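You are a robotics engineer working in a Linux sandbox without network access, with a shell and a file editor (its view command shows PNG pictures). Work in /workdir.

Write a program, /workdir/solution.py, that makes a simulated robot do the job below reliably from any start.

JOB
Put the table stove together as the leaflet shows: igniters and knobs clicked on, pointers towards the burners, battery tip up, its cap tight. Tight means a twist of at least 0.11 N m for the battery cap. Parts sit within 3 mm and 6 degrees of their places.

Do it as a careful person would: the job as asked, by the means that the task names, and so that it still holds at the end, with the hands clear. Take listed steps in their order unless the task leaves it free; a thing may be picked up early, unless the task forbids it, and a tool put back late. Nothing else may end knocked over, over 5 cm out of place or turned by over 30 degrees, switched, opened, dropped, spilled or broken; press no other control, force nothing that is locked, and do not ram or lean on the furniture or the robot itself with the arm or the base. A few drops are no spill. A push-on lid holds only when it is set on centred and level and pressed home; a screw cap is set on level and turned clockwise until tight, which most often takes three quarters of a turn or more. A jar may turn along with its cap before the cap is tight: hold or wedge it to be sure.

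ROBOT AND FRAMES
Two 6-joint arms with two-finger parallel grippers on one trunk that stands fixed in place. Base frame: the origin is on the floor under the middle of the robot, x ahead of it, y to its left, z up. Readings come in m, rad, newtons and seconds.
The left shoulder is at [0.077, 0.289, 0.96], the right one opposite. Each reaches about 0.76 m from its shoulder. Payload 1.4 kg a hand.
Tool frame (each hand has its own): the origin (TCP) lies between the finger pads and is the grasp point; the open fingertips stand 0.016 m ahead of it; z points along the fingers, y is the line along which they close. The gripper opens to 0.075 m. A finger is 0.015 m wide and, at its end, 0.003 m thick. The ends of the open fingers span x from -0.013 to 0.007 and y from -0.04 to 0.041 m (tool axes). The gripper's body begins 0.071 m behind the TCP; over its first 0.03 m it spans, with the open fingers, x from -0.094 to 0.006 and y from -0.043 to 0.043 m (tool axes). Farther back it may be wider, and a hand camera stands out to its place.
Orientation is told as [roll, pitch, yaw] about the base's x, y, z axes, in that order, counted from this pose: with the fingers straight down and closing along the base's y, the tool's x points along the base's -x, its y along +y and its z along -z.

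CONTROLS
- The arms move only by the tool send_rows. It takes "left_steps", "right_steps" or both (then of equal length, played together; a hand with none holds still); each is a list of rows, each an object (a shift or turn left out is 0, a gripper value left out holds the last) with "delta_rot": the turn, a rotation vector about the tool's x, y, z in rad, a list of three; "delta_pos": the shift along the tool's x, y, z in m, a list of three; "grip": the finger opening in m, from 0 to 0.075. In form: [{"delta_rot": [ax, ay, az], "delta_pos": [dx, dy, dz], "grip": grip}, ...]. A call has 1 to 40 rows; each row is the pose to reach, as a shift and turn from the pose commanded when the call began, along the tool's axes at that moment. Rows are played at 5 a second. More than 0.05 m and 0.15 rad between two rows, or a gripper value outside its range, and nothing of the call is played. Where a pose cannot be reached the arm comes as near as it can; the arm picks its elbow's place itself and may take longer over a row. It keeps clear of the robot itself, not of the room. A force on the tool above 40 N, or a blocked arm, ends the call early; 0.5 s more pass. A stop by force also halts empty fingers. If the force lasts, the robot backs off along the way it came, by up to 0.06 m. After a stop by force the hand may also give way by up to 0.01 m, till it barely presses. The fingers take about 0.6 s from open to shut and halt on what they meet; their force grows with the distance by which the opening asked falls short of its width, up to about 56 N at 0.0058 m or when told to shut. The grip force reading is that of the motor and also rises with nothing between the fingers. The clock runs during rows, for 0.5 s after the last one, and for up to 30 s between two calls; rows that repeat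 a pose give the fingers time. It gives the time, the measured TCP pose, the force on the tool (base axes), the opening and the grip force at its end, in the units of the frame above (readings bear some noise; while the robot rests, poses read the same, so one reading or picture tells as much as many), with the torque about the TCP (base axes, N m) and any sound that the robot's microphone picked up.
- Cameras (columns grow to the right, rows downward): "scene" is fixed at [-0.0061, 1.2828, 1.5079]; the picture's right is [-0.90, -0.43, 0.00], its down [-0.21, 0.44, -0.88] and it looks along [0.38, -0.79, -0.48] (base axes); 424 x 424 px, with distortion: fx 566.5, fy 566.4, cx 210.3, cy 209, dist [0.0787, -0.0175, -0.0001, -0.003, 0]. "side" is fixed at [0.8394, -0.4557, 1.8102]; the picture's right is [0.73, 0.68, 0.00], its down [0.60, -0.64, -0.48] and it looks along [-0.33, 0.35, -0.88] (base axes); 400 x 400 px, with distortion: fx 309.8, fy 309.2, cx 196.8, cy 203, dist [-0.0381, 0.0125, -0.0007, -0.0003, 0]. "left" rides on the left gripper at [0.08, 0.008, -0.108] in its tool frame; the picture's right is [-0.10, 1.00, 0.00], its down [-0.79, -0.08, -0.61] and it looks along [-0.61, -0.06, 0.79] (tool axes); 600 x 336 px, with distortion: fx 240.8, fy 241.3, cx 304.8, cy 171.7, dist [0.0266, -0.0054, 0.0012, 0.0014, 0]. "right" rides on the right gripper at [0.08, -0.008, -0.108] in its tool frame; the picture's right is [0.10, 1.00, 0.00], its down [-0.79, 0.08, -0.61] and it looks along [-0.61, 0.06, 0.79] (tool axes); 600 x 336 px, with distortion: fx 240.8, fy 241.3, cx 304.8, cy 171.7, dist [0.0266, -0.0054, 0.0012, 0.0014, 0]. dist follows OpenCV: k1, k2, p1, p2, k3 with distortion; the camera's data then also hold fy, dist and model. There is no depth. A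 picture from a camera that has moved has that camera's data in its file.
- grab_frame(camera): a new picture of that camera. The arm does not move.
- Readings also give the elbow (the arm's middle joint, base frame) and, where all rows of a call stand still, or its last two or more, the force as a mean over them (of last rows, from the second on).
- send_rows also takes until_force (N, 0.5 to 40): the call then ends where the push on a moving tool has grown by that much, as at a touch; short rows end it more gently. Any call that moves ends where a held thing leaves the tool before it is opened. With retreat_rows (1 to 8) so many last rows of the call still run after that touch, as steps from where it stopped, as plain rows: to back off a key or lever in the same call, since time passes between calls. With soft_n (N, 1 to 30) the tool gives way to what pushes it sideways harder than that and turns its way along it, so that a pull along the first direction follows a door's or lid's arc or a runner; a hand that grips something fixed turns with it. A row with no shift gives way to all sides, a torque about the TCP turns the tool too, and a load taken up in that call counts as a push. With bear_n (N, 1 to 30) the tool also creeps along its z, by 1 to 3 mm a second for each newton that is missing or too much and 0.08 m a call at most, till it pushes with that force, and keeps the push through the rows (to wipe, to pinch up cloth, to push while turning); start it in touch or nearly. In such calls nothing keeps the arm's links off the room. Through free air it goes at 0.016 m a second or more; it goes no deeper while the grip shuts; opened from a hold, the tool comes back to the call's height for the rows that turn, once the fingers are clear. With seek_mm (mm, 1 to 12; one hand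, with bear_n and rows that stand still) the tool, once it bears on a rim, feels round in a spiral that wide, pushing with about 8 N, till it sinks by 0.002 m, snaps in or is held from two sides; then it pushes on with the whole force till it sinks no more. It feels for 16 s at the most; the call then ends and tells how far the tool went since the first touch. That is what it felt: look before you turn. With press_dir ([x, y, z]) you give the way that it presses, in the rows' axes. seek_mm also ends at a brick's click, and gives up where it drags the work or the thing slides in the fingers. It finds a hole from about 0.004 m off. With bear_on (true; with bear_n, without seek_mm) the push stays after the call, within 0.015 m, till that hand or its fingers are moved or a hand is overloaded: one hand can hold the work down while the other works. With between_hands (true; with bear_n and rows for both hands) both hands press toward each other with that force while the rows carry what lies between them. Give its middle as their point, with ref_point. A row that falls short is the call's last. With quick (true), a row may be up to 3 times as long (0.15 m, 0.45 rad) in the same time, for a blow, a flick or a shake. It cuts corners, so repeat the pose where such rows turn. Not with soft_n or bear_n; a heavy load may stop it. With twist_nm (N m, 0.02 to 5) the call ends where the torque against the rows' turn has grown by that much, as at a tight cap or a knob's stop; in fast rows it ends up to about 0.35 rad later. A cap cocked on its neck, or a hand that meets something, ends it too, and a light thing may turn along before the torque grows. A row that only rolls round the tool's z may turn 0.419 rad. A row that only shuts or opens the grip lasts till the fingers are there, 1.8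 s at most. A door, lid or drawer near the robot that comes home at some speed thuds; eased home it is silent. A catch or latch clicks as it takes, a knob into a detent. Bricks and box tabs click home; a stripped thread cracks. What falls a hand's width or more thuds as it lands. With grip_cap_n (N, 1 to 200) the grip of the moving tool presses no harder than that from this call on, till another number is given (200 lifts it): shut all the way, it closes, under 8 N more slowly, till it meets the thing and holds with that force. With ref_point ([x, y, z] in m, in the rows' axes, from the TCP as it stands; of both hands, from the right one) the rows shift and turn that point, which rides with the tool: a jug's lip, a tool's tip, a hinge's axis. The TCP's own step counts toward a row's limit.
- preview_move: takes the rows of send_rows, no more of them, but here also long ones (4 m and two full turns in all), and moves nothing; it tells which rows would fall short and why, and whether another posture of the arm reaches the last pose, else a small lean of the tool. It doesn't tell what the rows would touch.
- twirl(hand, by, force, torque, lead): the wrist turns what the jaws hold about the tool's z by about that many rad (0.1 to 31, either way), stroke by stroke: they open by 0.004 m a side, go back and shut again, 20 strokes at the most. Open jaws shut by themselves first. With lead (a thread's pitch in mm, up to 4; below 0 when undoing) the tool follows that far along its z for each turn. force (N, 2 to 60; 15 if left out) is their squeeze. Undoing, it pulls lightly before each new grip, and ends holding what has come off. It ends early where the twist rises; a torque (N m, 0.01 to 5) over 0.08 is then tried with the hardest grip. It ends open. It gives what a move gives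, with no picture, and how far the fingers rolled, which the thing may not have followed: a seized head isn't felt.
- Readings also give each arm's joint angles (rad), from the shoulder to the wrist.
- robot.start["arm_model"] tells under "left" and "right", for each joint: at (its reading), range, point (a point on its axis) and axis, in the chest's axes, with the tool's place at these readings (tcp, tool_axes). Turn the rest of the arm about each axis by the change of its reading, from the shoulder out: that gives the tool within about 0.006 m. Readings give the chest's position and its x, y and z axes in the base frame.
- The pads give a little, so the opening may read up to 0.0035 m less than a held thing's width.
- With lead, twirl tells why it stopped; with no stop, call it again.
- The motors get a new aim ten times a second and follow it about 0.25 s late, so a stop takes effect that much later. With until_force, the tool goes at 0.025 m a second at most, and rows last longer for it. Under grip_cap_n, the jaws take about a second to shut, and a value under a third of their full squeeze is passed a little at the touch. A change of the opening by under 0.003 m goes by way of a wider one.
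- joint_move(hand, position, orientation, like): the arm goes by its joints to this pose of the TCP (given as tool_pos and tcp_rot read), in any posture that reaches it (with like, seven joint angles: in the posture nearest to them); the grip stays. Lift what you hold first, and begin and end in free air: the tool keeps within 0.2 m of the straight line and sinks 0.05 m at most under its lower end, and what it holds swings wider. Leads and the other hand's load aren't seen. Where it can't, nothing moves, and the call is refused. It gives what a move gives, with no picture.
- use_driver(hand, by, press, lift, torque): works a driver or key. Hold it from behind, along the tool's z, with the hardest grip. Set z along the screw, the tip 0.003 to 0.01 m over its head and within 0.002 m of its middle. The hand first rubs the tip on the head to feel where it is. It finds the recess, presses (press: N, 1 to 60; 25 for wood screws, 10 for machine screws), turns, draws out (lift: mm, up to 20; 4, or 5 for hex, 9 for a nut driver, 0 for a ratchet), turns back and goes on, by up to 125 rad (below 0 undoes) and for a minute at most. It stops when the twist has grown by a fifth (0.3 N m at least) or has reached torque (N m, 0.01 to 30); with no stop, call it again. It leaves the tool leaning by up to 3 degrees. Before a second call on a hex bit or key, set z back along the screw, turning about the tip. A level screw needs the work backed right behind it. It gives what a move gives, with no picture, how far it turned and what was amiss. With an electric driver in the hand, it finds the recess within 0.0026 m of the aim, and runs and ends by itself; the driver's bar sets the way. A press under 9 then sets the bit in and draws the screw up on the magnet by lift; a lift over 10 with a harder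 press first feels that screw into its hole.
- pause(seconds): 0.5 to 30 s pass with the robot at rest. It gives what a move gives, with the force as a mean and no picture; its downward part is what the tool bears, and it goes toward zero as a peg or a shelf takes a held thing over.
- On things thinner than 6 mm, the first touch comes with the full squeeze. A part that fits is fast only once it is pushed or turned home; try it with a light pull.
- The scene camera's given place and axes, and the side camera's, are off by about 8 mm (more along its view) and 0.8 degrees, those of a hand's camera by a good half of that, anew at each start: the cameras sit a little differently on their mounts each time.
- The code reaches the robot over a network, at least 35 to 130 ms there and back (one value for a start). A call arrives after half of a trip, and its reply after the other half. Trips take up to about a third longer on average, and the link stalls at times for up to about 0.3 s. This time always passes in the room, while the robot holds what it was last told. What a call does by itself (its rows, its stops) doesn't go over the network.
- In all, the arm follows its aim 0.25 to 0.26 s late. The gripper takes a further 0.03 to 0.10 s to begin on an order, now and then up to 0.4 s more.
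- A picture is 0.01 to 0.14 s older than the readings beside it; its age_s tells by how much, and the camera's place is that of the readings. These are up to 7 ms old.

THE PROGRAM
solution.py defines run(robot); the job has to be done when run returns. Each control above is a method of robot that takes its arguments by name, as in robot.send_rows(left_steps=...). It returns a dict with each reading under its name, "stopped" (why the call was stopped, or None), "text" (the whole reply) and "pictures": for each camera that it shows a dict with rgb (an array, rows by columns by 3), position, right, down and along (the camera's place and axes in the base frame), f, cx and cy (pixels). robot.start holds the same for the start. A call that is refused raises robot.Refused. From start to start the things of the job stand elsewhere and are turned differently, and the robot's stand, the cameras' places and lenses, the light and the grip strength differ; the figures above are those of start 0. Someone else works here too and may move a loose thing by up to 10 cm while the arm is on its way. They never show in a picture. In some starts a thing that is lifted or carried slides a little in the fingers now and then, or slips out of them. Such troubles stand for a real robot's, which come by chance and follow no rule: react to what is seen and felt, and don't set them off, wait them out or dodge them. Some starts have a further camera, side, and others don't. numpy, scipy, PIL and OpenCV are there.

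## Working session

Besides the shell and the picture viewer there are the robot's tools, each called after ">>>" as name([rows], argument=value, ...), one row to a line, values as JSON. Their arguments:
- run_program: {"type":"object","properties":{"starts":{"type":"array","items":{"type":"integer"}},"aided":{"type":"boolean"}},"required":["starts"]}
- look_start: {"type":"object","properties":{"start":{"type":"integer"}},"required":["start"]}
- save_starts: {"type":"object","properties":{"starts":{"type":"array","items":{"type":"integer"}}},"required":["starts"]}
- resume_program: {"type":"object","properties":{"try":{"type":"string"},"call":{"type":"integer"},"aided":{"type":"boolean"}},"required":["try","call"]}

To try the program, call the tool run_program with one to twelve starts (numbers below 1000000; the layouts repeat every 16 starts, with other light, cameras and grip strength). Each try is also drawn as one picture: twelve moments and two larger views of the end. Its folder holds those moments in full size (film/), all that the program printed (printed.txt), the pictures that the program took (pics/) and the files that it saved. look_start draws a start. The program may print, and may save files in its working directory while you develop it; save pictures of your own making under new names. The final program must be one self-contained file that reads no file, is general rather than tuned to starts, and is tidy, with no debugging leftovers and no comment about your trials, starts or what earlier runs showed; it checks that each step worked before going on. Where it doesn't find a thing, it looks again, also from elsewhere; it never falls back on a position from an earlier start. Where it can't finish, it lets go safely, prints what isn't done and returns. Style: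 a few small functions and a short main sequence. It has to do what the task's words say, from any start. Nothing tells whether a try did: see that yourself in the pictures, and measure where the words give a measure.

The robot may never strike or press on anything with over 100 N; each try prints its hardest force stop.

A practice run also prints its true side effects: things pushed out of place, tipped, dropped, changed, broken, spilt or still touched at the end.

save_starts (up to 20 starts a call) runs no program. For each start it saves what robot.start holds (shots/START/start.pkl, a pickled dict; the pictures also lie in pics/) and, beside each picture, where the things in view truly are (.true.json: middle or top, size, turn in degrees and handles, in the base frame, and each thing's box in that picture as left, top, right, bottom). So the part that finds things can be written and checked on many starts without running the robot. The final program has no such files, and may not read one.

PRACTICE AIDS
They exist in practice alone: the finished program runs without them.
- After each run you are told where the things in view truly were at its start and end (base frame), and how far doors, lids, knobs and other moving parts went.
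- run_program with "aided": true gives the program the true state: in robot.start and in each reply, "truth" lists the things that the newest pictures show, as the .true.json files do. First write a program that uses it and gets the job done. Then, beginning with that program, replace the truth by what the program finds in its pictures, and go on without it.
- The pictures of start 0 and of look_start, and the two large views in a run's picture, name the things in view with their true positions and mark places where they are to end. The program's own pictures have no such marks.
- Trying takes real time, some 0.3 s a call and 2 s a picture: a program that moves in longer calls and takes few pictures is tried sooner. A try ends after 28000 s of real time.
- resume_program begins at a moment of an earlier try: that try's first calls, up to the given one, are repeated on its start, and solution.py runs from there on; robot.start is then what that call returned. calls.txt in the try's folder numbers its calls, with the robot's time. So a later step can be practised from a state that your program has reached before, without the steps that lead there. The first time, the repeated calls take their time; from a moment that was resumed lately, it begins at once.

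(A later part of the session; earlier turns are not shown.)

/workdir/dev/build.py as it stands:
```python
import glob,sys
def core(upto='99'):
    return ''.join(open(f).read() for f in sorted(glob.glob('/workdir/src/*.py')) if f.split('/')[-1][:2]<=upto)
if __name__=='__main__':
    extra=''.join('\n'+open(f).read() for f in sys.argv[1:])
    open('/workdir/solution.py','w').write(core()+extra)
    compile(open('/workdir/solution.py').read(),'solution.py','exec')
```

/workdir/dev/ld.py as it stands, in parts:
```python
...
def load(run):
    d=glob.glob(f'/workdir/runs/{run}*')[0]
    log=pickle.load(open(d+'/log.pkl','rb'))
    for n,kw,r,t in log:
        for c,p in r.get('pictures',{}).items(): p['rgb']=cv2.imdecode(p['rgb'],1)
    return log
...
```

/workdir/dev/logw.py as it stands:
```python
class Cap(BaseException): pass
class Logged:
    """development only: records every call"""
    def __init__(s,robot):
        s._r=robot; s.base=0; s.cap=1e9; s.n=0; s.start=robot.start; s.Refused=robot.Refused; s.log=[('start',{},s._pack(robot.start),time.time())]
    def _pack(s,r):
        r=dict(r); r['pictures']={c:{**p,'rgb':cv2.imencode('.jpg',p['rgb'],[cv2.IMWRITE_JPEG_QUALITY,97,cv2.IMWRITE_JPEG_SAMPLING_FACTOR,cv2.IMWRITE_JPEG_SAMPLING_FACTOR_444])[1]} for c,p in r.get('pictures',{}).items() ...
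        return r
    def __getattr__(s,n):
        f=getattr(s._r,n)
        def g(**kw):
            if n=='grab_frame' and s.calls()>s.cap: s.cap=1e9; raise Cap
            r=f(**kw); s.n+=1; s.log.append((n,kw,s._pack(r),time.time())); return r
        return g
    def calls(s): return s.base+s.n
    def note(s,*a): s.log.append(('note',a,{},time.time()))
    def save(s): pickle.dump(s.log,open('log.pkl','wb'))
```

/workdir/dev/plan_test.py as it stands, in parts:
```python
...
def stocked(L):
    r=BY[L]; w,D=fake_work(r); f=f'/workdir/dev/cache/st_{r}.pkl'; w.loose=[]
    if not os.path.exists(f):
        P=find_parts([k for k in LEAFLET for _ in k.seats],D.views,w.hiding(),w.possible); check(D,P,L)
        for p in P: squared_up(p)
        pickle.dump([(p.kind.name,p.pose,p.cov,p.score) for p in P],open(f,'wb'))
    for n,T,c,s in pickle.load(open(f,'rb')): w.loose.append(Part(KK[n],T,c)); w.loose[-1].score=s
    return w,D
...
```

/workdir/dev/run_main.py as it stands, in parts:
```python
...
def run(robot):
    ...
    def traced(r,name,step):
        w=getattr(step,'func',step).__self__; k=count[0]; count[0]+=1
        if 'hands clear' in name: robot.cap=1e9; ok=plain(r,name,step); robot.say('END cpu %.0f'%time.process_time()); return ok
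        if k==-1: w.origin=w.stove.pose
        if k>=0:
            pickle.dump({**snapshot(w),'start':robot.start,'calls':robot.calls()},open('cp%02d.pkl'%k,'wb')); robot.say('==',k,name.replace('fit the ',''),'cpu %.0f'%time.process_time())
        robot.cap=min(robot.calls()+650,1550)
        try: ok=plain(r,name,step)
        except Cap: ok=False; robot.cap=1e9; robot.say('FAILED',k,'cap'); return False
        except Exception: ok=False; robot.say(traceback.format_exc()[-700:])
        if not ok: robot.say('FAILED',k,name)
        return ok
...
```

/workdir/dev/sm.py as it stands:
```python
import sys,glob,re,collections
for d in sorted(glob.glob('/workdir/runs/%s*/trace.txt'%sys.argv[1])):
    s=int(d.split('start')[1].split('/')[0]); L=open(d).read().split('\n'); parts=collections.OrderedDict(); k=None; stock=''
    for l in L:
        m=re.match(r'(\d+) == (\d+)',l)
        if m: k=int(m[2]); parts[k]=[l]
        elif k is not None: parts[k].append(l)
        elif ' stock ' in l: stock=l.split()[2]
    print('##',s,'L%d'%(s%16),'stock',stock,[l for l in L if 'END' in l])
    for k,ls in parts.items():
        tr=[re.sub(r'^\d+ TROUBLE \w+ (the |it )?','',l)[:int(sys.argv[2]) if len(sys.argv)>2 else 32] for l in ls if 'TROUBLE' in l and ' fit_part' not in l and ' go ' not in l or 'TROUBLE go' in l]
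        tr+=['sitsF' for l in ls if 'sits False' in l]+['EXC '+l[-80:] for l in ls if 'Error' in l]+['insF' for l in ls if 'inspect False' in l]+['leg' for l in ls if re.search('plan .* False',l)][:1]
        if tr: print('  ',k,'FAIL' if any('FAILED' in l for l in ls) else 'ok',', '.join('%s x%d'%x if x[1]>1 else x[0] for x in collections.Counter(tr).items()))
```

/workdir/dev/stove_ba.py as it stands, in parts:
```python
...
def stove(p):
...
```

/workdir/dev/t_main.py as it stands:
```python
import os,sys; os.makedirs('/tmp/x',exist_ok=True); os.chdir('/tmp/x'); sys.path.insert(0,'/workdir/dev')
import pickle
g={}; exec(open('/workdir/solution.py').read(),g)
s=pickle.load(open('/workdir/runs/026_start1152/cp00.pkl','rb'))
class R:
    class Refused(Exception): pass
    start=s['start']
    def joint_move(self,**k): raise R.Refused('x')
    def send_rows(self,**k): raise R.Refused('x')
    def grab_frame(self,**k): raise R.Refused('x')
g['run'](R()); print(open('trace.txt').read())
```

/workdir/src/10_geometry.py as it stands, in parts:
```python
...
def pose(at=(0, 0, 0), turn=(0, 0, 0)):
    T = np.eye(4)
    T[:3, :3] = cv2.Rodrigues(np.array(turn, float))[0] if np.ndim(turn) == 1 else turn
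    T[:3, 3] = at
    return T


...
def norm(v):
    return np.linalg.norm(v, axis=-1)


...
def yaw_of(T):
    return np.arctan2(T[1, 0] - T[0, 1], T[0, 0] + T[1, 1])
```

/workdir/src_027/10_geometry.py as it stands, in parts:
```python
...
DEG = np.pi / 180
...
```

```bash
cd /workdir; ls shots | tr '\n' ' '; python - <<'E'
import json,glob
for f in glob.glob('shots/9/pics/*.true.json')+glob.glob('shots/25/pics/*.true.json'):
    d=json.load(open(f)); d=d if isinstance(d,list) else d.get('things',d)
    for t in d:
        if 'igniter' in json.dumps(t) or 'stove' in json.dumps(t): print(f[-25:],json.dumps(t)[:300])
E
cat src/40_hand.py | sed -n 1,45p; cd dev; cat > t_l9.py <<'E'
from t_body import *
w,D=stocked(9); print(w.stove.pose[:3,3],w.mat.pose[:3,3].round(3),yaw_of(w.mat.pose)/DEG)
for p in w.loose: print(p.kind.name,(p.middle*1e3).round(),p.pose[:3,2].round(2),'%.2f'%p.score)
a=w.arms[0]; print(a.chain.foot,a.chain.points[1],abs(a.chain.links),norm(a.chain.tip[:3,3]-a.chain.wrist))
E
python t_l9.py
```

```text
0 1 10 11 12 13 14 15 2 3 4 5 6 7 8 9 9/pics/000_side.true.json {"name": "table stove body", "centre": [0.574, 0.03, 0.788], "size": [0.38, 0.238, 0.076], "yaw": -90.0, "tilt": 0, "foot_top_z": [0.75, 0.826], "box": [88, 169, 198, 258]}
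9/pics/000_side.true.json {"name": "igniter", "centre": [0.746, 0.074, 0.748], "size": [0.012, 0.012, 0.025], "yaw": 71.0, "tilt": 82, "foot_top_z": [0.739, 0.758], "box": [99, 242, 106, 248]}
/pics/000_scene.true.json {"name": "table stove body", "centre": [0.574, 0.03, 0.788], "size": [0.38, 0.238, 0.076], "yaw": -90.0, "tilt": 0, "foot_top_z": [0.75, 0.826], "box": [149, 197, 232, 239]}
/pics/000_scene.true.json {"name": "igniter", "centre": [0.746, 0.074, 0.748], "size": [0.012, 0.012, 0.025], "yaw": 71.0, "tilt": 82, "foot_top_z": [0.739, 0.758]}
/pics/000_right.true.json {"name": "table stove body", "centre": [0.574, 0.03, 0.788], "size": [0.38, 0.238, 0.076], "yaw": -90.0, "tilt": 0, "foot_top_z": [0.75, 0.826], "box": [261, 150, 493, 256]}
/pics/000_right.true.json {"name": "igniter", "centre": [0.746, 0.074, 0.748], "size": [0.012, 0.012, 0.025], "yaw": 71.0, "tilt": 82, "foot_top_z": [0.739, 0.758]}
9/pics/000_left.true.json {"name": "table stove body", "centre": [0.574, 0.03, 0.788], "size": [0.38, 0.238, 0.076], "yaw": -90.0, "tilt": 0, "foot_top_z": [0.75, 0.826], "box": [8, 191, 207, 288]}
9/pics/000_left.true.json {"name": "igniter", "centre": [0.746, 0.074, 0.748], "size": [0.012, 0.012, 0.025], "yaw": 71.0, "tilt": 82, "foot_top_z": [0.739, 0.758]}
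# ---------------------------------------------------------------- the hand

OPEN = 0.075
# Cuts through a finger, in mm: z, x of its front and of its back, its thickness in front, its set-back behind.
FINGER = np.array([(15.3, 6.1, -4.9, 2.9, 0), (8, 5.7, -11.8, 4.45, 0), (0, 5.3, -19, 6.2, 0.1),
                   (-8, 4.9, -27, 7.85, 0.8), (-18, 4.3, -36.5, 12.3, 1.5), (-30, 3.7, -55, 18.05, 1.5),
                   (-38, 3.2, -75, 21.9, 1.5), (-43, 2.9, -95, 24.2, 1.5), (-49, 2.6, -95, 26.55, 1.5)]) * MM


def finger_corners(gap):
    """By finger and cut, the corners front outside, back inside, front inside and back outside."""
    z, front, back, thick, set_back = FINGER.T
    corners = np.stack([np.c_[front, thick, z], np.c_[back, set_back, z],
                        np.c_[front, 0 * z, z], np.c_[back, set_back + 3 * MM, z]], 1) + gap / 2 * LEFT
    return np.stack([corners, corners * [1, -1, 1]])


def hand_points(gap):
    """Points all over the hand in the tool frame, at one gap or several, and the room that each of them wants."""
    corners = np.vstack([finger_corners(one) for one in np.ravel(gap)])
    corners = np.concatenate([corners, (corners[:, 1:] + corners[:, :-1]) / 2], 1)
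    fingers = np.concatenate([corners, (corners[:, :, :2] + corners[:, :, 1::-1]) / 2], 2).reshape(-1, 3)
    body = lattice((-94, 6, 6), (-45, 45, 5), (-105, -70, 2))
    cube = carry(pose([0.083, 0, -0.112], LEFT * -0.66), lattice((-12, 12, 2), (-19, 19, 4), (-12, 12, 2)))
    camera = np.vstack([cube, lattice((15, 55, 3), (0, 0, 1), (-106, -106, 1))])
    wrist = lattice((-75, -10, 2), (-35, 35, 2), (-200, -140, 2))
    points = np.vstack([fingers, body, camera, wrist])
    return points, np.clip(0.07 * (0.012 - points[:, 2]), 0, 0.005)


class FingerOutline:
    """The outline of the open fingers as their camera sees it."""
    dark = True

    def __init__(self, gap):
        rows = []
        for finger, side in zip(finger_corners(gap), (1, -1)):
            for line, outward in ((finger[:, 0], side * LEFT), (finger[:5, 1], -side * LEFT)):
                rows += [(a + (b - a) * t, (b - a) / 6, outward) for a, b in zip(line, line[1:]) for t in np.arange(0.5, 6) / 6]
        self.rows = np.swapaxes(rows, 0, 1)

    def edges(self, eye):
        return self.rows

    def hides(self, points, eye):
[0.57 0.03 0.81] [0.55 0.03 0.75] 3.8000000000000123
small pan support [ 672. -477.  778.] [0. 0. 1.] 0.84
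large pan support [593. 547. 780.] [0. 0. 1.] 0.83
large burner cap [412. 536. 758.] [0. 0. 1.] 0.80
small burner cap [ 437. -342.  758.] [0. 0. 1.] 0.79
knob collar [353. 358. 754.] [0. 0. 1.] 0.78
small flame ring [ 445. -453.  754.] [0. 0. 1.] 0.75
large flame ring [446. 430. 756.] [0. 0. 1.] 0.73
knob [421. -30. 759.] [0. 0. 1.] 0.72
large spill ring [636. 323. 754.] [0. 0. 1.] 0.71
knob [362. 257. 760.] [0. 0. 1.] 0.71
knob collar [ 518. -514.  750.] [ 0.02 -0.28  0.96] 0.71
battery cap [359. -60. 753.] [0. 0. 1.] 0.68
igniter [345.  50. 753.] [0. 0. 1.] 0.67
battery [ 359. -158.  765.] [0. 0. 1.] 0.66
small spill ring [ 673. -259.  754.] [0. 0. 1.] 0.65
large burner base [503. 278. 761.] [0. 0. 1.] 0.62
small burner base [ 516. -230.  760.] [0. 0. 1.] 0.58
igniter [358. 283. 751.] [-0.83 -0.56  0.02] 0.21
[0.06 0.3  0.92] [0.08 0.3  0.96] [0.26 0.25 0.07] 0.1719784406642219
```

```bash
cd /workdir; sed -i 's/robot.cap=min(robot.calls()+650,1550)/robot.cap=1400/' dev/run_main.py; python dev/build.py dev/logw.py dev/run_main.py; cp -r src src_028; cd dev; python t_main.py | tail -3; timeout 300 python t_dry.py '027_start1180:4:w.fit_part(*S[4])'
```

```text
0 FAILED -2 find the stove and its parts
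0 END cpu 1

027_start1180:4:w.fit_part(*S[4])
  calls 20 stove [0. 0.]
```

>>> run_program(starts=[1188,1204,1189,1205,1193,1195,1190,1198,1199])

```text
start 1188: the program ran to its end; ended at 1817 s after 792 calls; force stops 0; side effects: none; picture: runs/028_start1188/film.png
truly, at the start (base frame, m): table stove body middle [0.524, -0.07, 0.788], turned -90.0 degrees; large spill ring middle [0.603, 0.22, 0.756], turned -90.0 degrees; large burner base middle [0.466, 0.384, 0.761], turned 95.0 degrees; large flame ring middle [0.473, 0.275, 0.756], turned -90.0 degrees; large burner cap middle [0.351, 0.364, 0.757], turned 59.0 degrees; large pan support middle [0.588, 0.375, 0.778], turned -90.0 degrees; knob collar middle [0.315, 0.114, 0.752], turned -79.0 degrees; small spill ring middle [0.701, -0.382, 0.754], turned -86.0 degrees; small burner base middle [0.368, -0.239, 0.761], turned 8.0 degrees; small flame ring middle [0.357, -0.156, 0.756], turned 125.0 degrees; small burner cap middle [0.436, -0.563, 0.757], turned -143.0 degrees; small pan support middle [0.564, -0.579, 0.778], turned 78.0 degrees; knob collar middle [0.408, -0.363, 0.754], turned 20.0 degrees; battery middle [0.703, -0.244, 0.765], turned 34.0 degrees; igniter middle [0.406, 0.178, 0.762], turned 162.0 degrees; control knob middle [0.328, 0.177, 0.761], turned 120.0 degrees
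truly, at the end (base frame, m): table stove body middle [0.518, -0.048, 0.788], turned -95.0 degrees; large spill ring middle [0.547, 0.044, 0.811], turned -127.0 degrees; large burner base middle [0.547, 0.045, 0.819], turned 89.0 degrees; large flame ring middle [0.546, 0.044, 0.832], turned -66.0 degrees; large burner cap middle [0.546, 0.043, 0.839], turned 82.0 degrees; large pan support middle [0.547, 0.044, 0.833], turned 175.0 degrees; knob collar middle [0.439, 0.053, 0.809], turned 170.0 degrees; small spill ring middle [0.533, -0.145, 0.811], turned -92.0 degrees; small burner base middle [0.532, -0.145, 0.819], turned 18.0 degrees; small flame ring middle [0.532, -0.145, 0.832], turned 134.0 degrees; small burner cap middle [0.532, -0.145, 0.839], turned 94.0 degrees; small pan support middle [0.533, -0.145, 0.833], turned 176.0 degrees; knob collar middle [0.424, -0.136, 0.809], turned 43.0 degrees; battery middle [0.432, -0.041, 0.797], turned -11.0 degrees; igniter middle [0.502, -0.142, 0.83], turned 52.0 degrees; control knob middle [0.439, 0.054, 0.825], turned -95.0 degrees

start 1204: the program ran to its end; ended at 1624 s after 721 calls; force stops 1, the hardest at 40 N; side effects: none; picture: runs/028_start1204/film.png
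truly, at the start (base frame, m): table stove body middle [0.524, -0.07, 0.788], turned -90.0 degrees; large spill ring middle [0.603, 0.22, 0.756], turned -90.0 degrees; large burner base middle [0.466, 0.384, 0.761], turned 95.0 degrees; large flame ring middle [0.473, 0.275, 0.756], turned -90.0 degrees; large burner cap middle [0.351, 0.364, 0.757], turned 59.0 degrees; large pan support middle [0.588, 0.375, 0.778], turned -90.0 degrees; knob collar middle [0.315, 0.114, 0.752], turned -79.0 degrees; small spill ring middle [0.701, -0.382, 0.754], turned -86.0 degrees; small burner base middle [0.368, -0.239, 0.761], turned 8.0 degrees; small flame ring middle [0.357, -0.156, 0.756], turned 125.0 degrees; small burner cap middle [0.436, -0.563, 0.757], turned -143.0 degrees; small pan support middle [0.564, -0.579, 0.778], turned 78.0 degrees; knob collar middle [0.408, -0.363, 0.754], turned 20.0 degrees; battery middle [0.703, -0.244, 0.765], turned 34.0 degrees; igniter middle [0.406, 0.178, 0.762], turned 162.0 degrees; control knob middle [0.328, 0.177, 0.761], turned 120.0 degrees
truly, at the end (base frame, m): table stove body middle [0.524, -0.07, 0.788], turned -90.0 degrees; large spill ring middle [0.545, 0.026, 0.811], turned -122.0 degrees; large burner base middle [0.545, 0.025, 0.819], turned 94.0 degrees; large flame ring middle [0.546, 0.025, 0.832], turned -166.0 degrees; large burner cap middle [0.546, 0.025, 0.839], turned -41.0 degrees; large pan support middle [0.546, 0.025, 0.833], turned 180.0 degrees; knob collar middle [0.438, 0.025, 0.809], turned 160.0 degrees; small spill ring middle [0.546, -0.164, 0.811], turned -88.0 degrees; small burner base middle [0.545, -0.165, 0.819], turned 7.0 degrees; small flame ring middle [0.546, -0.165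, 0.832], turned 139.0 degrees; small burner cap middle [0.546, -0.166, 0.839], turned 95.0 degrees; small pan support middle [0.546, -0.164, 0.833], turned 180.0 degrees; knob collar middle [0.438, -0.165, 0.809], turned 79.0 degrees; battery middle [0.438, -0.07, 0.797], turned -24.0 degrees; igniter middle [0.515, -0.165, 0.83], turned 57.0 degrees; control knob middle [0.437, 0.025, 0.825], turned -90.0 degrees

start 1189: the program ran to its end; ended at 2695 s after 1104 calls; force stops 0; side effects: none; picture: runs/028_start1189/film.png
truly, at the start (base frame, m): table stove body middle [0.574, -0.02, 0.788], turned -90.0 degrees; large spill ring middle [0.645, 0.3, 0.756], turned 94.0 degrees; large burner base middle [0.358, 0.105, 0.755], turned -54.0 degrees; large flame ring middle [0.511, 0.293, 0.756], turned -23.0 degrees; large burner cap middle [0.417, 0.444, 0.757], turned -110.0 degrees; large pan support middle [0.632, 0.491, 0.778], turned 48.0 degrees; knob collar middle [0.388, 0.355, 0.754], turned 146.0 degrees; small spill ring middle [0.653, -0.31, 0.756], turned -90.0 degrees; small burner base middle [0.512, -0.379, 0.761], turned 102.0 degrees; small flame ring middle [0.375, -0.373, 0.756], turned -110.0 degrees; small burner cap middle [0.445, -0.502, 0.757], turned 19.0 degrees; small pan support middle [0.638, -0.465, 0.778], turned -90.0 degrees; knob collar middle [0.366, -0.192, 0.752], turned -48.0 degrees; battery middle [0.365, -0.085, 0.765], turned -58.0 degrees; igniter middle [0.358, 0.294, 0.746], turned -89.0 degrees; control knob middle [0.476, 0.219, 0.761], turned -16.0 degrees
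truly, at the end (base frame, m): table stove body middle [0.534, 0.037, 0.788], turned -100.0 degrees; large spill ring middle [0.57, 0.126, 0.811], turned 53.0 degrees; large burner base middle [0.57, 0.127, 0.819], turned -79.0 degrees; large flame ring middle [0.57, 0.127, 0.832], turned -110.0 degrees; large burner cap middle [0.57, 0.127, 0.839], turned 148.0 degrees; large pan support middle [0.571, 0.126, 0.833], turned -9.0 degrees; knob collar middle [0.464, 0.145, 0.809], turned 45.0 degrees; small spill ring middle [0.539, -0.06, 0.811], turned -83.0 degrees; small burner base middle [0.539, -0.06, 0.819], turned 136.0 degrees; small flame ring middle [0.539, -0.06, 0.832], turned -91.0 degrees; small burner cap middle [0.539, -0.06, 0.839], turned 97.0 degrees; small pan support middle [0.54, -0.06, 0.833], turned -10.0 degrees; knob collar middle [0.432, -0.042, 0.809], turned 129.0 degrees; battery middle [0.448, 0.052, 0.797], turned -9.0 degrees; igniter middle [0.534, 0.133, 0.83], turned 141.0 degrees; control knob middle [0.464, 0.145, 0.825], turned -100.0 degrees

start 1205: the program ran to its end; ended at 2721 s after 1151 calls; force stops 1, the hardest at 40 N; side effects: none; picture: runs/028_start1205/film.png
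truly, at the start (base frame, m): table stove body middle [0.574, -0.02, 0.788], turned -90.0 degrees; large spill ring middle [0.645, 0.3, 0.756], turned 94.0 degrees; large burner base middle [0.358, 0.105, 0.755], turned -54.0 degrees; large flame ring middle [0.511, 0.293, 0.756], turned -23.0 degrees; large burner cap middle [0.417, 0.444, 0.757], turned -110.0 degrees; large pan support middle [0.632, 0.491, 0.778], turned 48.0 degrees; knob collar middle [0.388, 0.355, 0.754], turned 146.0 degrees; small spill ring middle [0.653, -0.31, 0.756], turned -90.0 degrees; small burner base middle [0.512, -0.379, 0.761], turned 102.0 degrees; small flame ring middle [0.375, -0.373, 0.756], turned -110.0 degrees; small burner cap middle [0.445, -0.502, 0.757], turned 19.0 degrees; small pan support middle [0.638, -0.465, 0.778], turned -90.0 degrees; knob collar middle [0.366, -0.192, 0.752], turned -48.0 degrees; battery middle [0.365, -0.085, 0.765], turned -58.0 degrees; igniter middle [0.358, 0.294, 0.746], turned -89.0 degrees; control knob middle [0.476, 0.219, 0.761], turned -16.0 degrees
truly, at the end (base frame, m): table stove body middle [0.524, 0.064, 0.788], turned -99.0 degrees; large spill ring middle [0.56, 0.153, 0.811], turned 57.0 degrees; large burner base middle [0.561, 0.154, 0.819], turned -52.0 degrees; large flame ring middle [0.561, 0.154, 0.832], turned -95.0 degrees; large burner cap middle [0.561, 0.154, 0.839], turned 103.0 degrees; large pan support middle [0.561, 0.152, 0.833], turned -9.0 degrees; knob collar middle [0.454, 0.171, 0.809], turned 104.0 degrees; small spill ring middle [0.53, -0.034, 0.811], turned -81.0 degrees; small burner base middle [0.53, -0.034, 0.819], turned 137.0 degrees; small flame ring middle [0.53, -0.034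, 0.832], turned -136.0 degrees; small burner cap middle [0.53, -0.033, 0.839], turned 7.0 degrees; small pan support middle [0.531, -0.035, 0.833], turned -9.0 degrees; knob collar middle [0.424, -0.017, 0.809], turned 32.0 degrees; battery middle [0.438, 0.077, 0.797], turned -52.0 degrees; igniter middle [0.524, 0.16, 0.83], turned -166.0 degrees; control knob middle [0.453, 0.171, 0.825], turned -99.0 degrees

start 1193: the program ran to its end; ended at 1743 s after 694 calls; force stops 0; side effects: none; picture: runs/028_start1193/film.png
truly, at the start (base frame, m): table stove body middle [0.574, 0.03, 0.788], turned -90.0 degrees; large spill ring middle [0.653, 0.32, 0.756], turned -90.0 degrees; large burner base middle [0.519, 0.285, 0.761], turned 101.0 degrees; large flame ring middle [0.471, 0.438, 0.756], turned 51.0 degrees; large burner cap middle [0.445, 0.545, 0.757], turned 90.0 degrees; large pan support middle [0.625, 0.545, 0.778], turned -60.0 degrees; knob collar middle [0.374, 0.372, 0.754], turned -62.0 degrees; small spill ring middle [0.653, -0.26, 0.756], turned -90.0 degrees; small burner base middle [0.498, -0.22, 0.761], turned -120.0 degrees; small flame ring middle [0.411, -0.437, 0.756], turned 83.0 degrees; small burner cap middle [0.412, -0.327, 0.757], turned 148.0 degrees; small pan support middle [0.637, -0.477, 0.778], turned -91.0 degrees; knob collar middle [0.479, -0.504, 0.751], turned -6.0 degrees; battery middle [0.347, -0.139, 0.765], turned 19.0 degrees; igniter middle [0.746, 0.074, 0.748], turned 71.0 degrees; control knob middle [0.377, 0.273, 0.761], turned 69.0 degrees
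truly, at the end (base frame, m): table stove body middle [0.536, 0.034, 0.788], turned -91.0 degrees; large spill ring middle [0.559, 0.129, 0.811], turned -104.0 degrees; large burner base middle [0.519, 0.285, 0.761], turned 101.0 degrees; large flame ring middle [0.47, 0.438, 0.756], turned 51.0 degrees; large burner cap middle [0.444, 0.545, 0.757], turned 90.0 degrees; large pan support middle [0.624, 0.545, 0.778], turned -60.0 degrees; knob collar middle [0.374, 0.372, 0.754], turned -62.0 degrees; small spill ring middle [0.557, -0.061, 0.811], turned -83.0 degrees; small burner base middle [0.498, -0.22, 0.761], turned -120.0 degrees; small flame ring middle [0.411, -0.437, 0.756], turned 83.0 degrees; small burner cap middle [0.412, -0.327, 0.757], turned 148.0 degrees; small pan support middle [0.637, -0.477, 0.778], turned -91.0 degrees; knob collar middle [0.479, -0.504, 0.751], turned -5.0 degrees; battery middle [0.347, -0.139, 0.765], turned 19.0 degrees; igniter middle [0.746, 0.074, 0.748], turned 67.0 degrees; control knob middle [0.377, 0.273, 0.761], turned 69.0 degrees
Could not fit the igniter: it was not found.
Not done: fit the igniter, fit the large burner base, fit the small burner base, fit the large flame ring, fit the small flame ring, fit the large burner cap, fit the small burner cap, fit the large pan support, fit the small pan support, fit the knob collar, fit the knob collar, fit the knob, fit the knob, fit the battery, fit the battery cap, tighten the battery cap

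start 1195: the program ran to its end; ended at 2978 s after 1366 calls; force stops 1, the hardest at 40 N; side effects: none; picture: runs/028_start1195/film.png
truly, at the start (base frame, m): table stove body middle [0.624, -0.074, 0.788], turned 86.0 degrees; large spill ring middle [0.703, 0.22, 0.756], turned -90.0 degrees; large burner base middle [0.578, 0.18, 0.761], turned -90.0 degrees; large flame ring middle [0.556, 0.3, 0.756], turned 134.0 degrees; large burner cap middle [0.525, 0.437, 0.757], turned 65.0 degrees; large pan support middle [0.701, 0.396, 0.778], turned -81.0 degrees; knob collar middle [0.417, 0.251, 0.752], turned 20.0 degrees; small spill ring middle [0.682, -0.41, 0.756], turned -118.0 degrees; small burner base middle [0.557, -0.378, 0.761], turned -85.0 degrees; small flame ring middle [0.532, -0.597, 0.754], turned 168.0 degrees; small burner cap middle [0.411, -0.506, 0.752], turned 103.0 degrees; small pan support middle [0.71, -0.581, 0.778], turned 98.0 degrees; knob collar middle [0.408, -0.388, 0.75], turned -12.0 degrees; battery middle [0.407, -0.276, 0.765], turned 30.0 degrees; igniter middle [0.47, 0.325, 0.762], turned -162.0 degrees; control knob middle [0.505, 0.157, 0.761], turned 167.0 degrees
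truly, at the end (base frame, m): table stove body middle [0.543, -0.073, 0.788], turned 78.0 degrees; large spill ring middle [0.502, -0.162, 0.811], turned -134.0 degrees; large burner base middle [0.502, -0.161, 0.819], turned -179.0 degrees; large flame ring middle [0.503, -0.162, 0.832], turned 33.0 degrees; large burner cap middle [0.503, -0.162, 0.839], turned -52.0 degrees; large pan support middle [0.503, -0.162, 0.833], turned -103.0 degrees; knob collar middle [0.648, 0.002, 0.809], turned 19.0 degrees; small spill ring middle [0.543, 0.025, 0.811], turned -82.0 degrees; small burner base middle [0.543, 0.025, 0.819], turned -53.0 degrees; small flame ring middle [0.543, 0.025, 0.832], turned -101.0 degrees; small burner cap middle [0.543, 0.025, 0.839], turned 134.0 degrees; small pan support middle [0.544, 0.025, 0.833], turned 171.0 degrees; knob collar middle [0.608, -0.184, 0.809], turned -9.0 degrees; battery middle [0.627, -0.091, 0.797], turned -13.0 degrees; igniter middle [0.538, -0.169, 0.83], turned 95.0 degrees; control knob middle [0.648, 0.002, 0.825], turned 73.0 degrees

start 1190: the program ran to its end; ended at 1644 s after 725 calls; force stops 0; side effects: none; picture: runs/028_start1190/film.png
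truly, at the start (base frame, m): table stove body middle [0.474, 0.03, 0.788], turned -90.0 degrees; large spill ring middle [0.553, 0.32, 0.756], turned -90.0 degrees; large burner base middle [0.278, 0.2, 0.761], turned 100.0 degrees; large flame ring middle [0.279, 0.48, 0.756], turned -155.0 degrees; large burner cap middle [0.309, 0.305, 0.757], turned 96.0 degrees; large pan support middle [0.532, 0.507, 0.778], turned -62.0 degrees; knob collar middle [0.37, 0.554, 0.753], turned -25.0 degrees; small spill ring middle [0.608, -0.273, 0.756], turned 96.0 degrees; small burner base middle [0.297, -0.33, 0.761], turned -165.0 degrees; small flame ring middle [0.388, -0.361, 0.756], turned 121.0 degrees; small burner cap middle [0.315, -0.149, 0.757], turned 8.0 degrees; small pan support middle [0.515, -0.514, 0.775], turned -47.0 degrees; knob collar middle [0.262, -0.243, 0.751], turned -47.0 degrees; battery middle [0.256, -0.087, 0.765], turned -172.0 degrees; igniter middle [0.26, 0.093, 0.752], turned -62.0 degrees; control knob middle [0.354, 0.405, 0.761], turned 87.0 degrees
truly, at the end (base frame, m): table stove body middle [0.474, 0.03, 0.788], turned -90.0 degrees; large spill ring middle [0.496, 0.125, 0.811], turned -118.0 degrees; large burner base middle [0.496, 0.125, 0.819], turned 144.0 degrees; large flame ring middle [0.495, 0.125, 0.832], turned 129.0 degrees; large burner cap middle [0.495, 0.125, 0.839], turned 156.0 degrees; large pan support middle [0.496, 0.124, 0.833], turned -90.0 degrees; knob collar middle [0.387, -0.065, 0.809], turned -147.0 degrees; small spill ring middle [0.496, -0.064, 0.811], turned 6.0 degrees; small burner base middle [0.495, -0.065, 0.819], turned -46.0 degrees; small flame ring middle [0.496, -0.065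, 0.832], turned -136.0 degrees; small burner cap middle [0.496, -0.065, 0.839], turned -23.0 degrees; small pan support middle [0.497, -0.064, 0.833], turned 0.0 degrees; knob collar middle [0.388, 0.125, 0.809], turned 120.0 degrees; battery middle [0.387, 0.03, 0.797], turned -129.0 degrees; igniter middle [0.458, 0.125, 0.83], turned 88.0 degrees; control knob middle [0.387, 0.125, 0.825], turned -91.0 degrees

start 1198: the program ran to its end; ended at 1651 s after 739 calls; force stops 0; side effects: none; picture: runs/028_start1198/film.png
truly, at the start (base frame, m): table stove body middle [0.574, -0.02, 0.788], turned -90.0 degrees; large spill ring middle [0.653, 0.27, 0.756], turned -90.0 degrees; large burner base middle [0.501, 0.237, 0.761], turned 44.0 degrees; large flame ring middle [0.433, 0.347, 0.756], turned 90.0 degrees; large burner cap middle [0.477, 0.469, 0.757], turned -2.0 degrees; large pan support middle [0.631, 0.518, 0.776], turned 152.0 degrees; knob collar middle [0.4, 0.149, 0.754], turned -143.0 degrees; small spill ring middle [0.75, -0.346, 0.754], turned 100.0 degrees; small burner base middle [0.415, -0.009, 0.761], turned -75.0 degrees; small flame ring middle [0.54, -0.305, 0.756], turned -179.0 degrees; small burner cap middle [0.495, -0.526, 0.757], turned -141.0 degrees; small pan support middle [0.637, -0.56, 0.776], turned 69.0 degrees; knob collar middle [0.416, -0.424, 0.754], turned 149.0 degrees; battery middle [0.477, -0.238, 0.775], turned -92.0 degrees; igniter middle [0.359, 0.229, 0.746], turned 85.0 degrees; control knob middle [0.424, 0.261, 0.761], turned 78.0 degrees
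truly, at the end (base frame, m): table stove body middle [0.575, -0.02, 0.788], turned -90.0 degrees; large spill ring middle [0.596, 0.075, 0.811], turned -109.0 degrees; large burner base middle [0.596, 0.075, 0.819], turned 39.0 degrees; large flame ring middle [0.597, 0.075, 0.832], turned 10.0 degrees; large burner cap middle [0.597, 0.075, 0.839], turned -112.0 degrees; large pan support middle [0.597, 0.075, 0.833], turned 90.0 degrees; knob collar middle [0.488, 0.075, 0.809], turned -178.0 degrees; small spill ring middle [0.596, -0.115, 0.811], turned 171.0 degrees; small burner base middle [0.596, -0.115, 0.819], turned -64.0 degrees; small flame ring middle [0.597, -0.115, 0.832], turned 146.0 degrees; small burner cap middle [0.597, -0.114, 0.839], turned -145.0 degrees; small pan support middle [0.597, -0.115, 0.833], turned -180.0 degrees; knob collar middle [0.488, -0.115, 0.809], turned -157.0 degrees; igniter middle [0.558, 0.075, 0.83], turned -100.0 degrees; control knob middle [0.487, 0.075, 0.825], turned -91.0 degrees; igniter middle [0.566, -0.115, 0.83], turned 39.0 degrees

start 1199: the program ran to its end; ended at 1601 s after 698 calls; force stops 0; side effects: none; picture: runs/028_start1199/film.png
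truly, at the start (base frame, m): table stove body middle [0.474, -0.07, 0.788], turned -90.0 degrees; large spill ring middle [0.553, 0.22, 0.756], turned -90.0 degrees; large burner base middle [0.428, 0.18, 0.761], turned -90.0 degrees; large flame ring middle [0.39, 0.26, 0.756], turned -63.0 degrees; large burner cap middle [0.319, 0.362, 0.757], turned 129.0 degrees; large pan support middle [0.536, 0.413, 0.778], turned 157.0 degrees; knob collar middle [0.289, 0.145, 0.754], turned 38.0 degrees; small spill ring middle [0.53, -0.333, 0.756], turned 92.0 degrees; small burner base middle [0.421, -0.512, 0.761], turned 111.0 degrees; small flame ring middle [0.403, -0.437, 0.756], turned 136.0 degrees; small burner cap middle [0.311, -0.548, 0.757], turned -154.0 degrees; small pan support middle [0.538, -0.515, 0.778], turned -90.0 degrees; knob collar middle [0.4, -0.325, 0.754], turned 76.0 degrees; battery middle [0.318, -0.276, 0.775], turned 60.0 degrees; igniter middle [0.328, -0.147, 0.762], turned -56.0 degrees; control knob middle [0.651, 0.273, 0.751], turned -85.0 degrees
truly, at the end (base frame, m): table stove body middle [0.474, -0.07, 0.788], turned -90.0 degrees; large spill ring middle [0.495, 0.025, 0.811], turned -103.0 degrees; large burner base middle [0.496, 0.025, 0.819], turned -60.0 degrees; large flame ring middle [0.496, 0.024, 0.832], turned -19.0 degrees; large burner cap middle [0.496, 0.025, 0.839], turned 160.0 degrees; large pan support middle [0.496, 0.024, 0.833], turned 90.0 degrees; knob collar middle [0.387, 0.025, 0.809], turned 85.0 degrees; small spill ring middle [0.496, -0.165, 0.811], turned 122.0 degrees; small burner base middle [0.496, -0.166, 0.819], turned 156.0 degrees; small flame ring middle [0.496, -0.166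, 0.832], turned 106.0 degrees; small burner cap middle [0.497, -0.166, 0.839], turned -64.0 degrees; small pan support middle [0.496, -0.165, 0.833], turned 0.0 degrees; knob collar middle [0.387, -0.166, 0.809], turned 166.0 degrees; battery middle [0.388, -0.07, 0.797], turned 165.0 degrees; control knob middle [0.387, -0.165, 0.825], turned -90.0 degrees; igniter middle [0.465, -0.165, 0.83], turned 120.0 degrees
```

```bash
cd /workdir; python dev/sm.py 028; for s in 1188 1204 1189 1205 1193 1195 1190 1198 1199; do echo "$s: $(grep ' == ' runs/028_start$s/trace.txt | awk '{printf "%s:%s ",$3,$1}') $(grep -E 'screwed|END' runs/028_start$s/trace.txt | tr '\n' ';')"; done; ls runs/028_start1198; grep -h -B7 'passed its limit' runs/028_start{1204,1205,1195}/trace.txt | grep -v TROUBLE | cut -c1-140 | head -50
```

```text
## 1188 L4 stock 18 ['792 END cpu 212']
   16 ok leg
## 1189 L5 stock 17 ['1104 END cpu 473']
   2 ok leg
   3 ok insF, leg
## 1190 L6 stock 18 ['725 END cpu 206']
   2 ok leg
## 1193 L9 stock 18 ['694 END cpu 898']
   3 FAIL was not found x2, insF x9, leg
## 1195 L11 stock 17 ['1366 END cpu 306']
   2 ok insF
   3 ok sitsF
   14 ok leg
   15 ok leg
   16 ok is out of reach x6
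## 1198 L14 stock 18 ['739 END cpu 230']
   2 ok leg
## 1199 L15 stock 18 ['698 END cpu 185']
   15 ok sitsF
## 1204 L4 stock 18 ['721 END cpu 205']
   16 ok leg
## 1205 L5 stock 18 ['1151 END cpu 484']
   2 ok sitsF, insF, leg
   3 ok grasp missed it, insF
1188: 0:70 1:99 2:128 3:156 4:185 5:216 6:243 7:273 8:315 9:344 10:409 11:438 12:468 13:498 14:525 15:553 16:581 17:665 18:707  790  screwed True left 135;792 END cpu 212;
1204: 0:70 1:100 2:127 3:160 4:195 5:222 6:250 7:277 8:320 9:354 10:384 11:418 12:445 13:471 14:497 15:526 16:554 17:618 18:645  719  screwed True right 135;721 END cpu 205;
1189: 0:70 1:104 2:158 3:219 4:487 5:516 6:550 7:596 8:632 9:675 10:713 11:751 12:784 13:813 14:841 15:872 16:904 17:935 18:1004  1102  screwed True right 135;1104 END cpu 473;
1205: 0:70 1:101 2:139 3:224 4:581 5:625 6:653 7:681 8:716 9:762 10:793 11:845 12:878 13:906 14:938 15:969 16:1001 17:1034 18:1070  1149  screwed True left 135;1151 END cpu 484;
1193: 0:70 1:97 2:127 3:164  694 END cpu 898;
1195: 0:128 1:158 2:187 3:273 4:465 5:585 6:619 7:651 8:681 9:713 10:746 11:777 12:807 13:833 14:870 15:927 16:992 17:1159 18:1186  1364  screwed True right 60;1366 END cpu 306;
1190: 0:70 1:99 2:130 3:164 4:192 5:225 6:255 7:285 8:315 9:363 10:392 11:422 12:454 13:483 14:513 15:540 16:567 17:594 18:646  723  screwed True right 135;725 END cpu 206;
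1198: 0:70 1:98 2:135 3:194 4:224 5:250 6:281 7:309 8:339 9:370 10:400 11:431 12:458 13:484 14:515 15:549 16:577 17:614 18:640  737  screwed True left 135;739 END cpu 230;
1199: 0:70 1:100 2:130 3:160 4:187 5:212 6:240 7:273 8:301 9:331 10:361 11:392 12:423 13:451 14:481 15:510 16:570 17:596 18:625  696  screwed True left 135;698 END cpu 185;
calls.txt
cp00.pkl
cp01.pkl
cp02.pkl
cp03.pkl
cp04.pkl
cp05.pkl
cp06.pkl
cp07.pkl
cp08.pkl
cp09.pkl
cp10.pkl
cp11.pkl
cp12.pkl
cp13.pkl
cp14.pkl
cp15.pkl
cp16.pkl
cp17.pkl
cp18.pkl
film
film.png
log.pkl
pics
printed.txt
solution.py
trace.txt
292   appr -0.4 0.1 2.9 | -0.2 -0.0 -0.0
293   recheck 0.68 sur 0.8 step -0.0 -0.1 -0.1 
294   appr -0.6 0.1 2.8 | -0.1 0.2 0.0
295   appr -0.5 0.0 2.7 | -0.0 0.2 -0.1
296   appr -0.5 -0.1 2.5 | -0.1 0.1 0.2
297   appr -0.7 0.2 2.8 | -0.0 0.2 0.0
298   recheck 0.69 sur 0.7 step -0.1 -0.0 0.0 
300   send  t664 F 0.0 0.0 2.0 Mz -0.03 stopped in row 1 (right hand): the force on the tool passed its limit at 40 N (the readings are from
--
750   appr 4.4 0.6 4.4 | -0.2 -1.0 -0.3
751   appr 2.1 1.0 0.8 | -0.1 -0.4 0.1
752   appr -0.9 0.3 1.8 | 0.1 0.2 0.1
753   appr -2.0 1.1 5.2 | 0.1 0.5 0.5
755   send {'bear_n': 3} t1821 F 0.7 -1.7 3.8 Mz 0.11   []
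756   stove 0.54 len 4267 sur 0.8 step 0.0 -0.3 -0.0
756   load 0.86 sur 0.7 step 0.1 -0.3 0.3 at -2.8 1.7 8.4 tilt 0.6 gap 58.3
758   send {'bear_n': 8, 'seek_mm': 5} t1829 F -0.9 0.4 2.7 Mz 0.00 stopped in row 6 (left hand): the force on the tool passed its limit at 
--
1276   ease 0.5 -0.9 2.1
1276   send {'bear_n': 4, 'twist_nm': 0.25} t2791 F -12.1 -7.3 5.2 Mz 0.09   []
1279   stove 0.53 len 2308 sur 0.8 step -0.2 0.2 -0.2
1279   thread 3.9 right
1280   appr 0.7 -0.2 0.9 | -0.2 -0.1 -0.1
1283   ease 0.4 -0.7 2.1
1283   send {'bear_n': 4, 'twist_nm': 0.25} t2804 F -5.9 -2.1 7.6 Mz 0.13   []
1286   send  t2807 F -4.9 -2.1 -0.5 Mz 0.12 stopped in row 3 (right hand): the force on the tool passed its limit at 40 N (the readings are 
```

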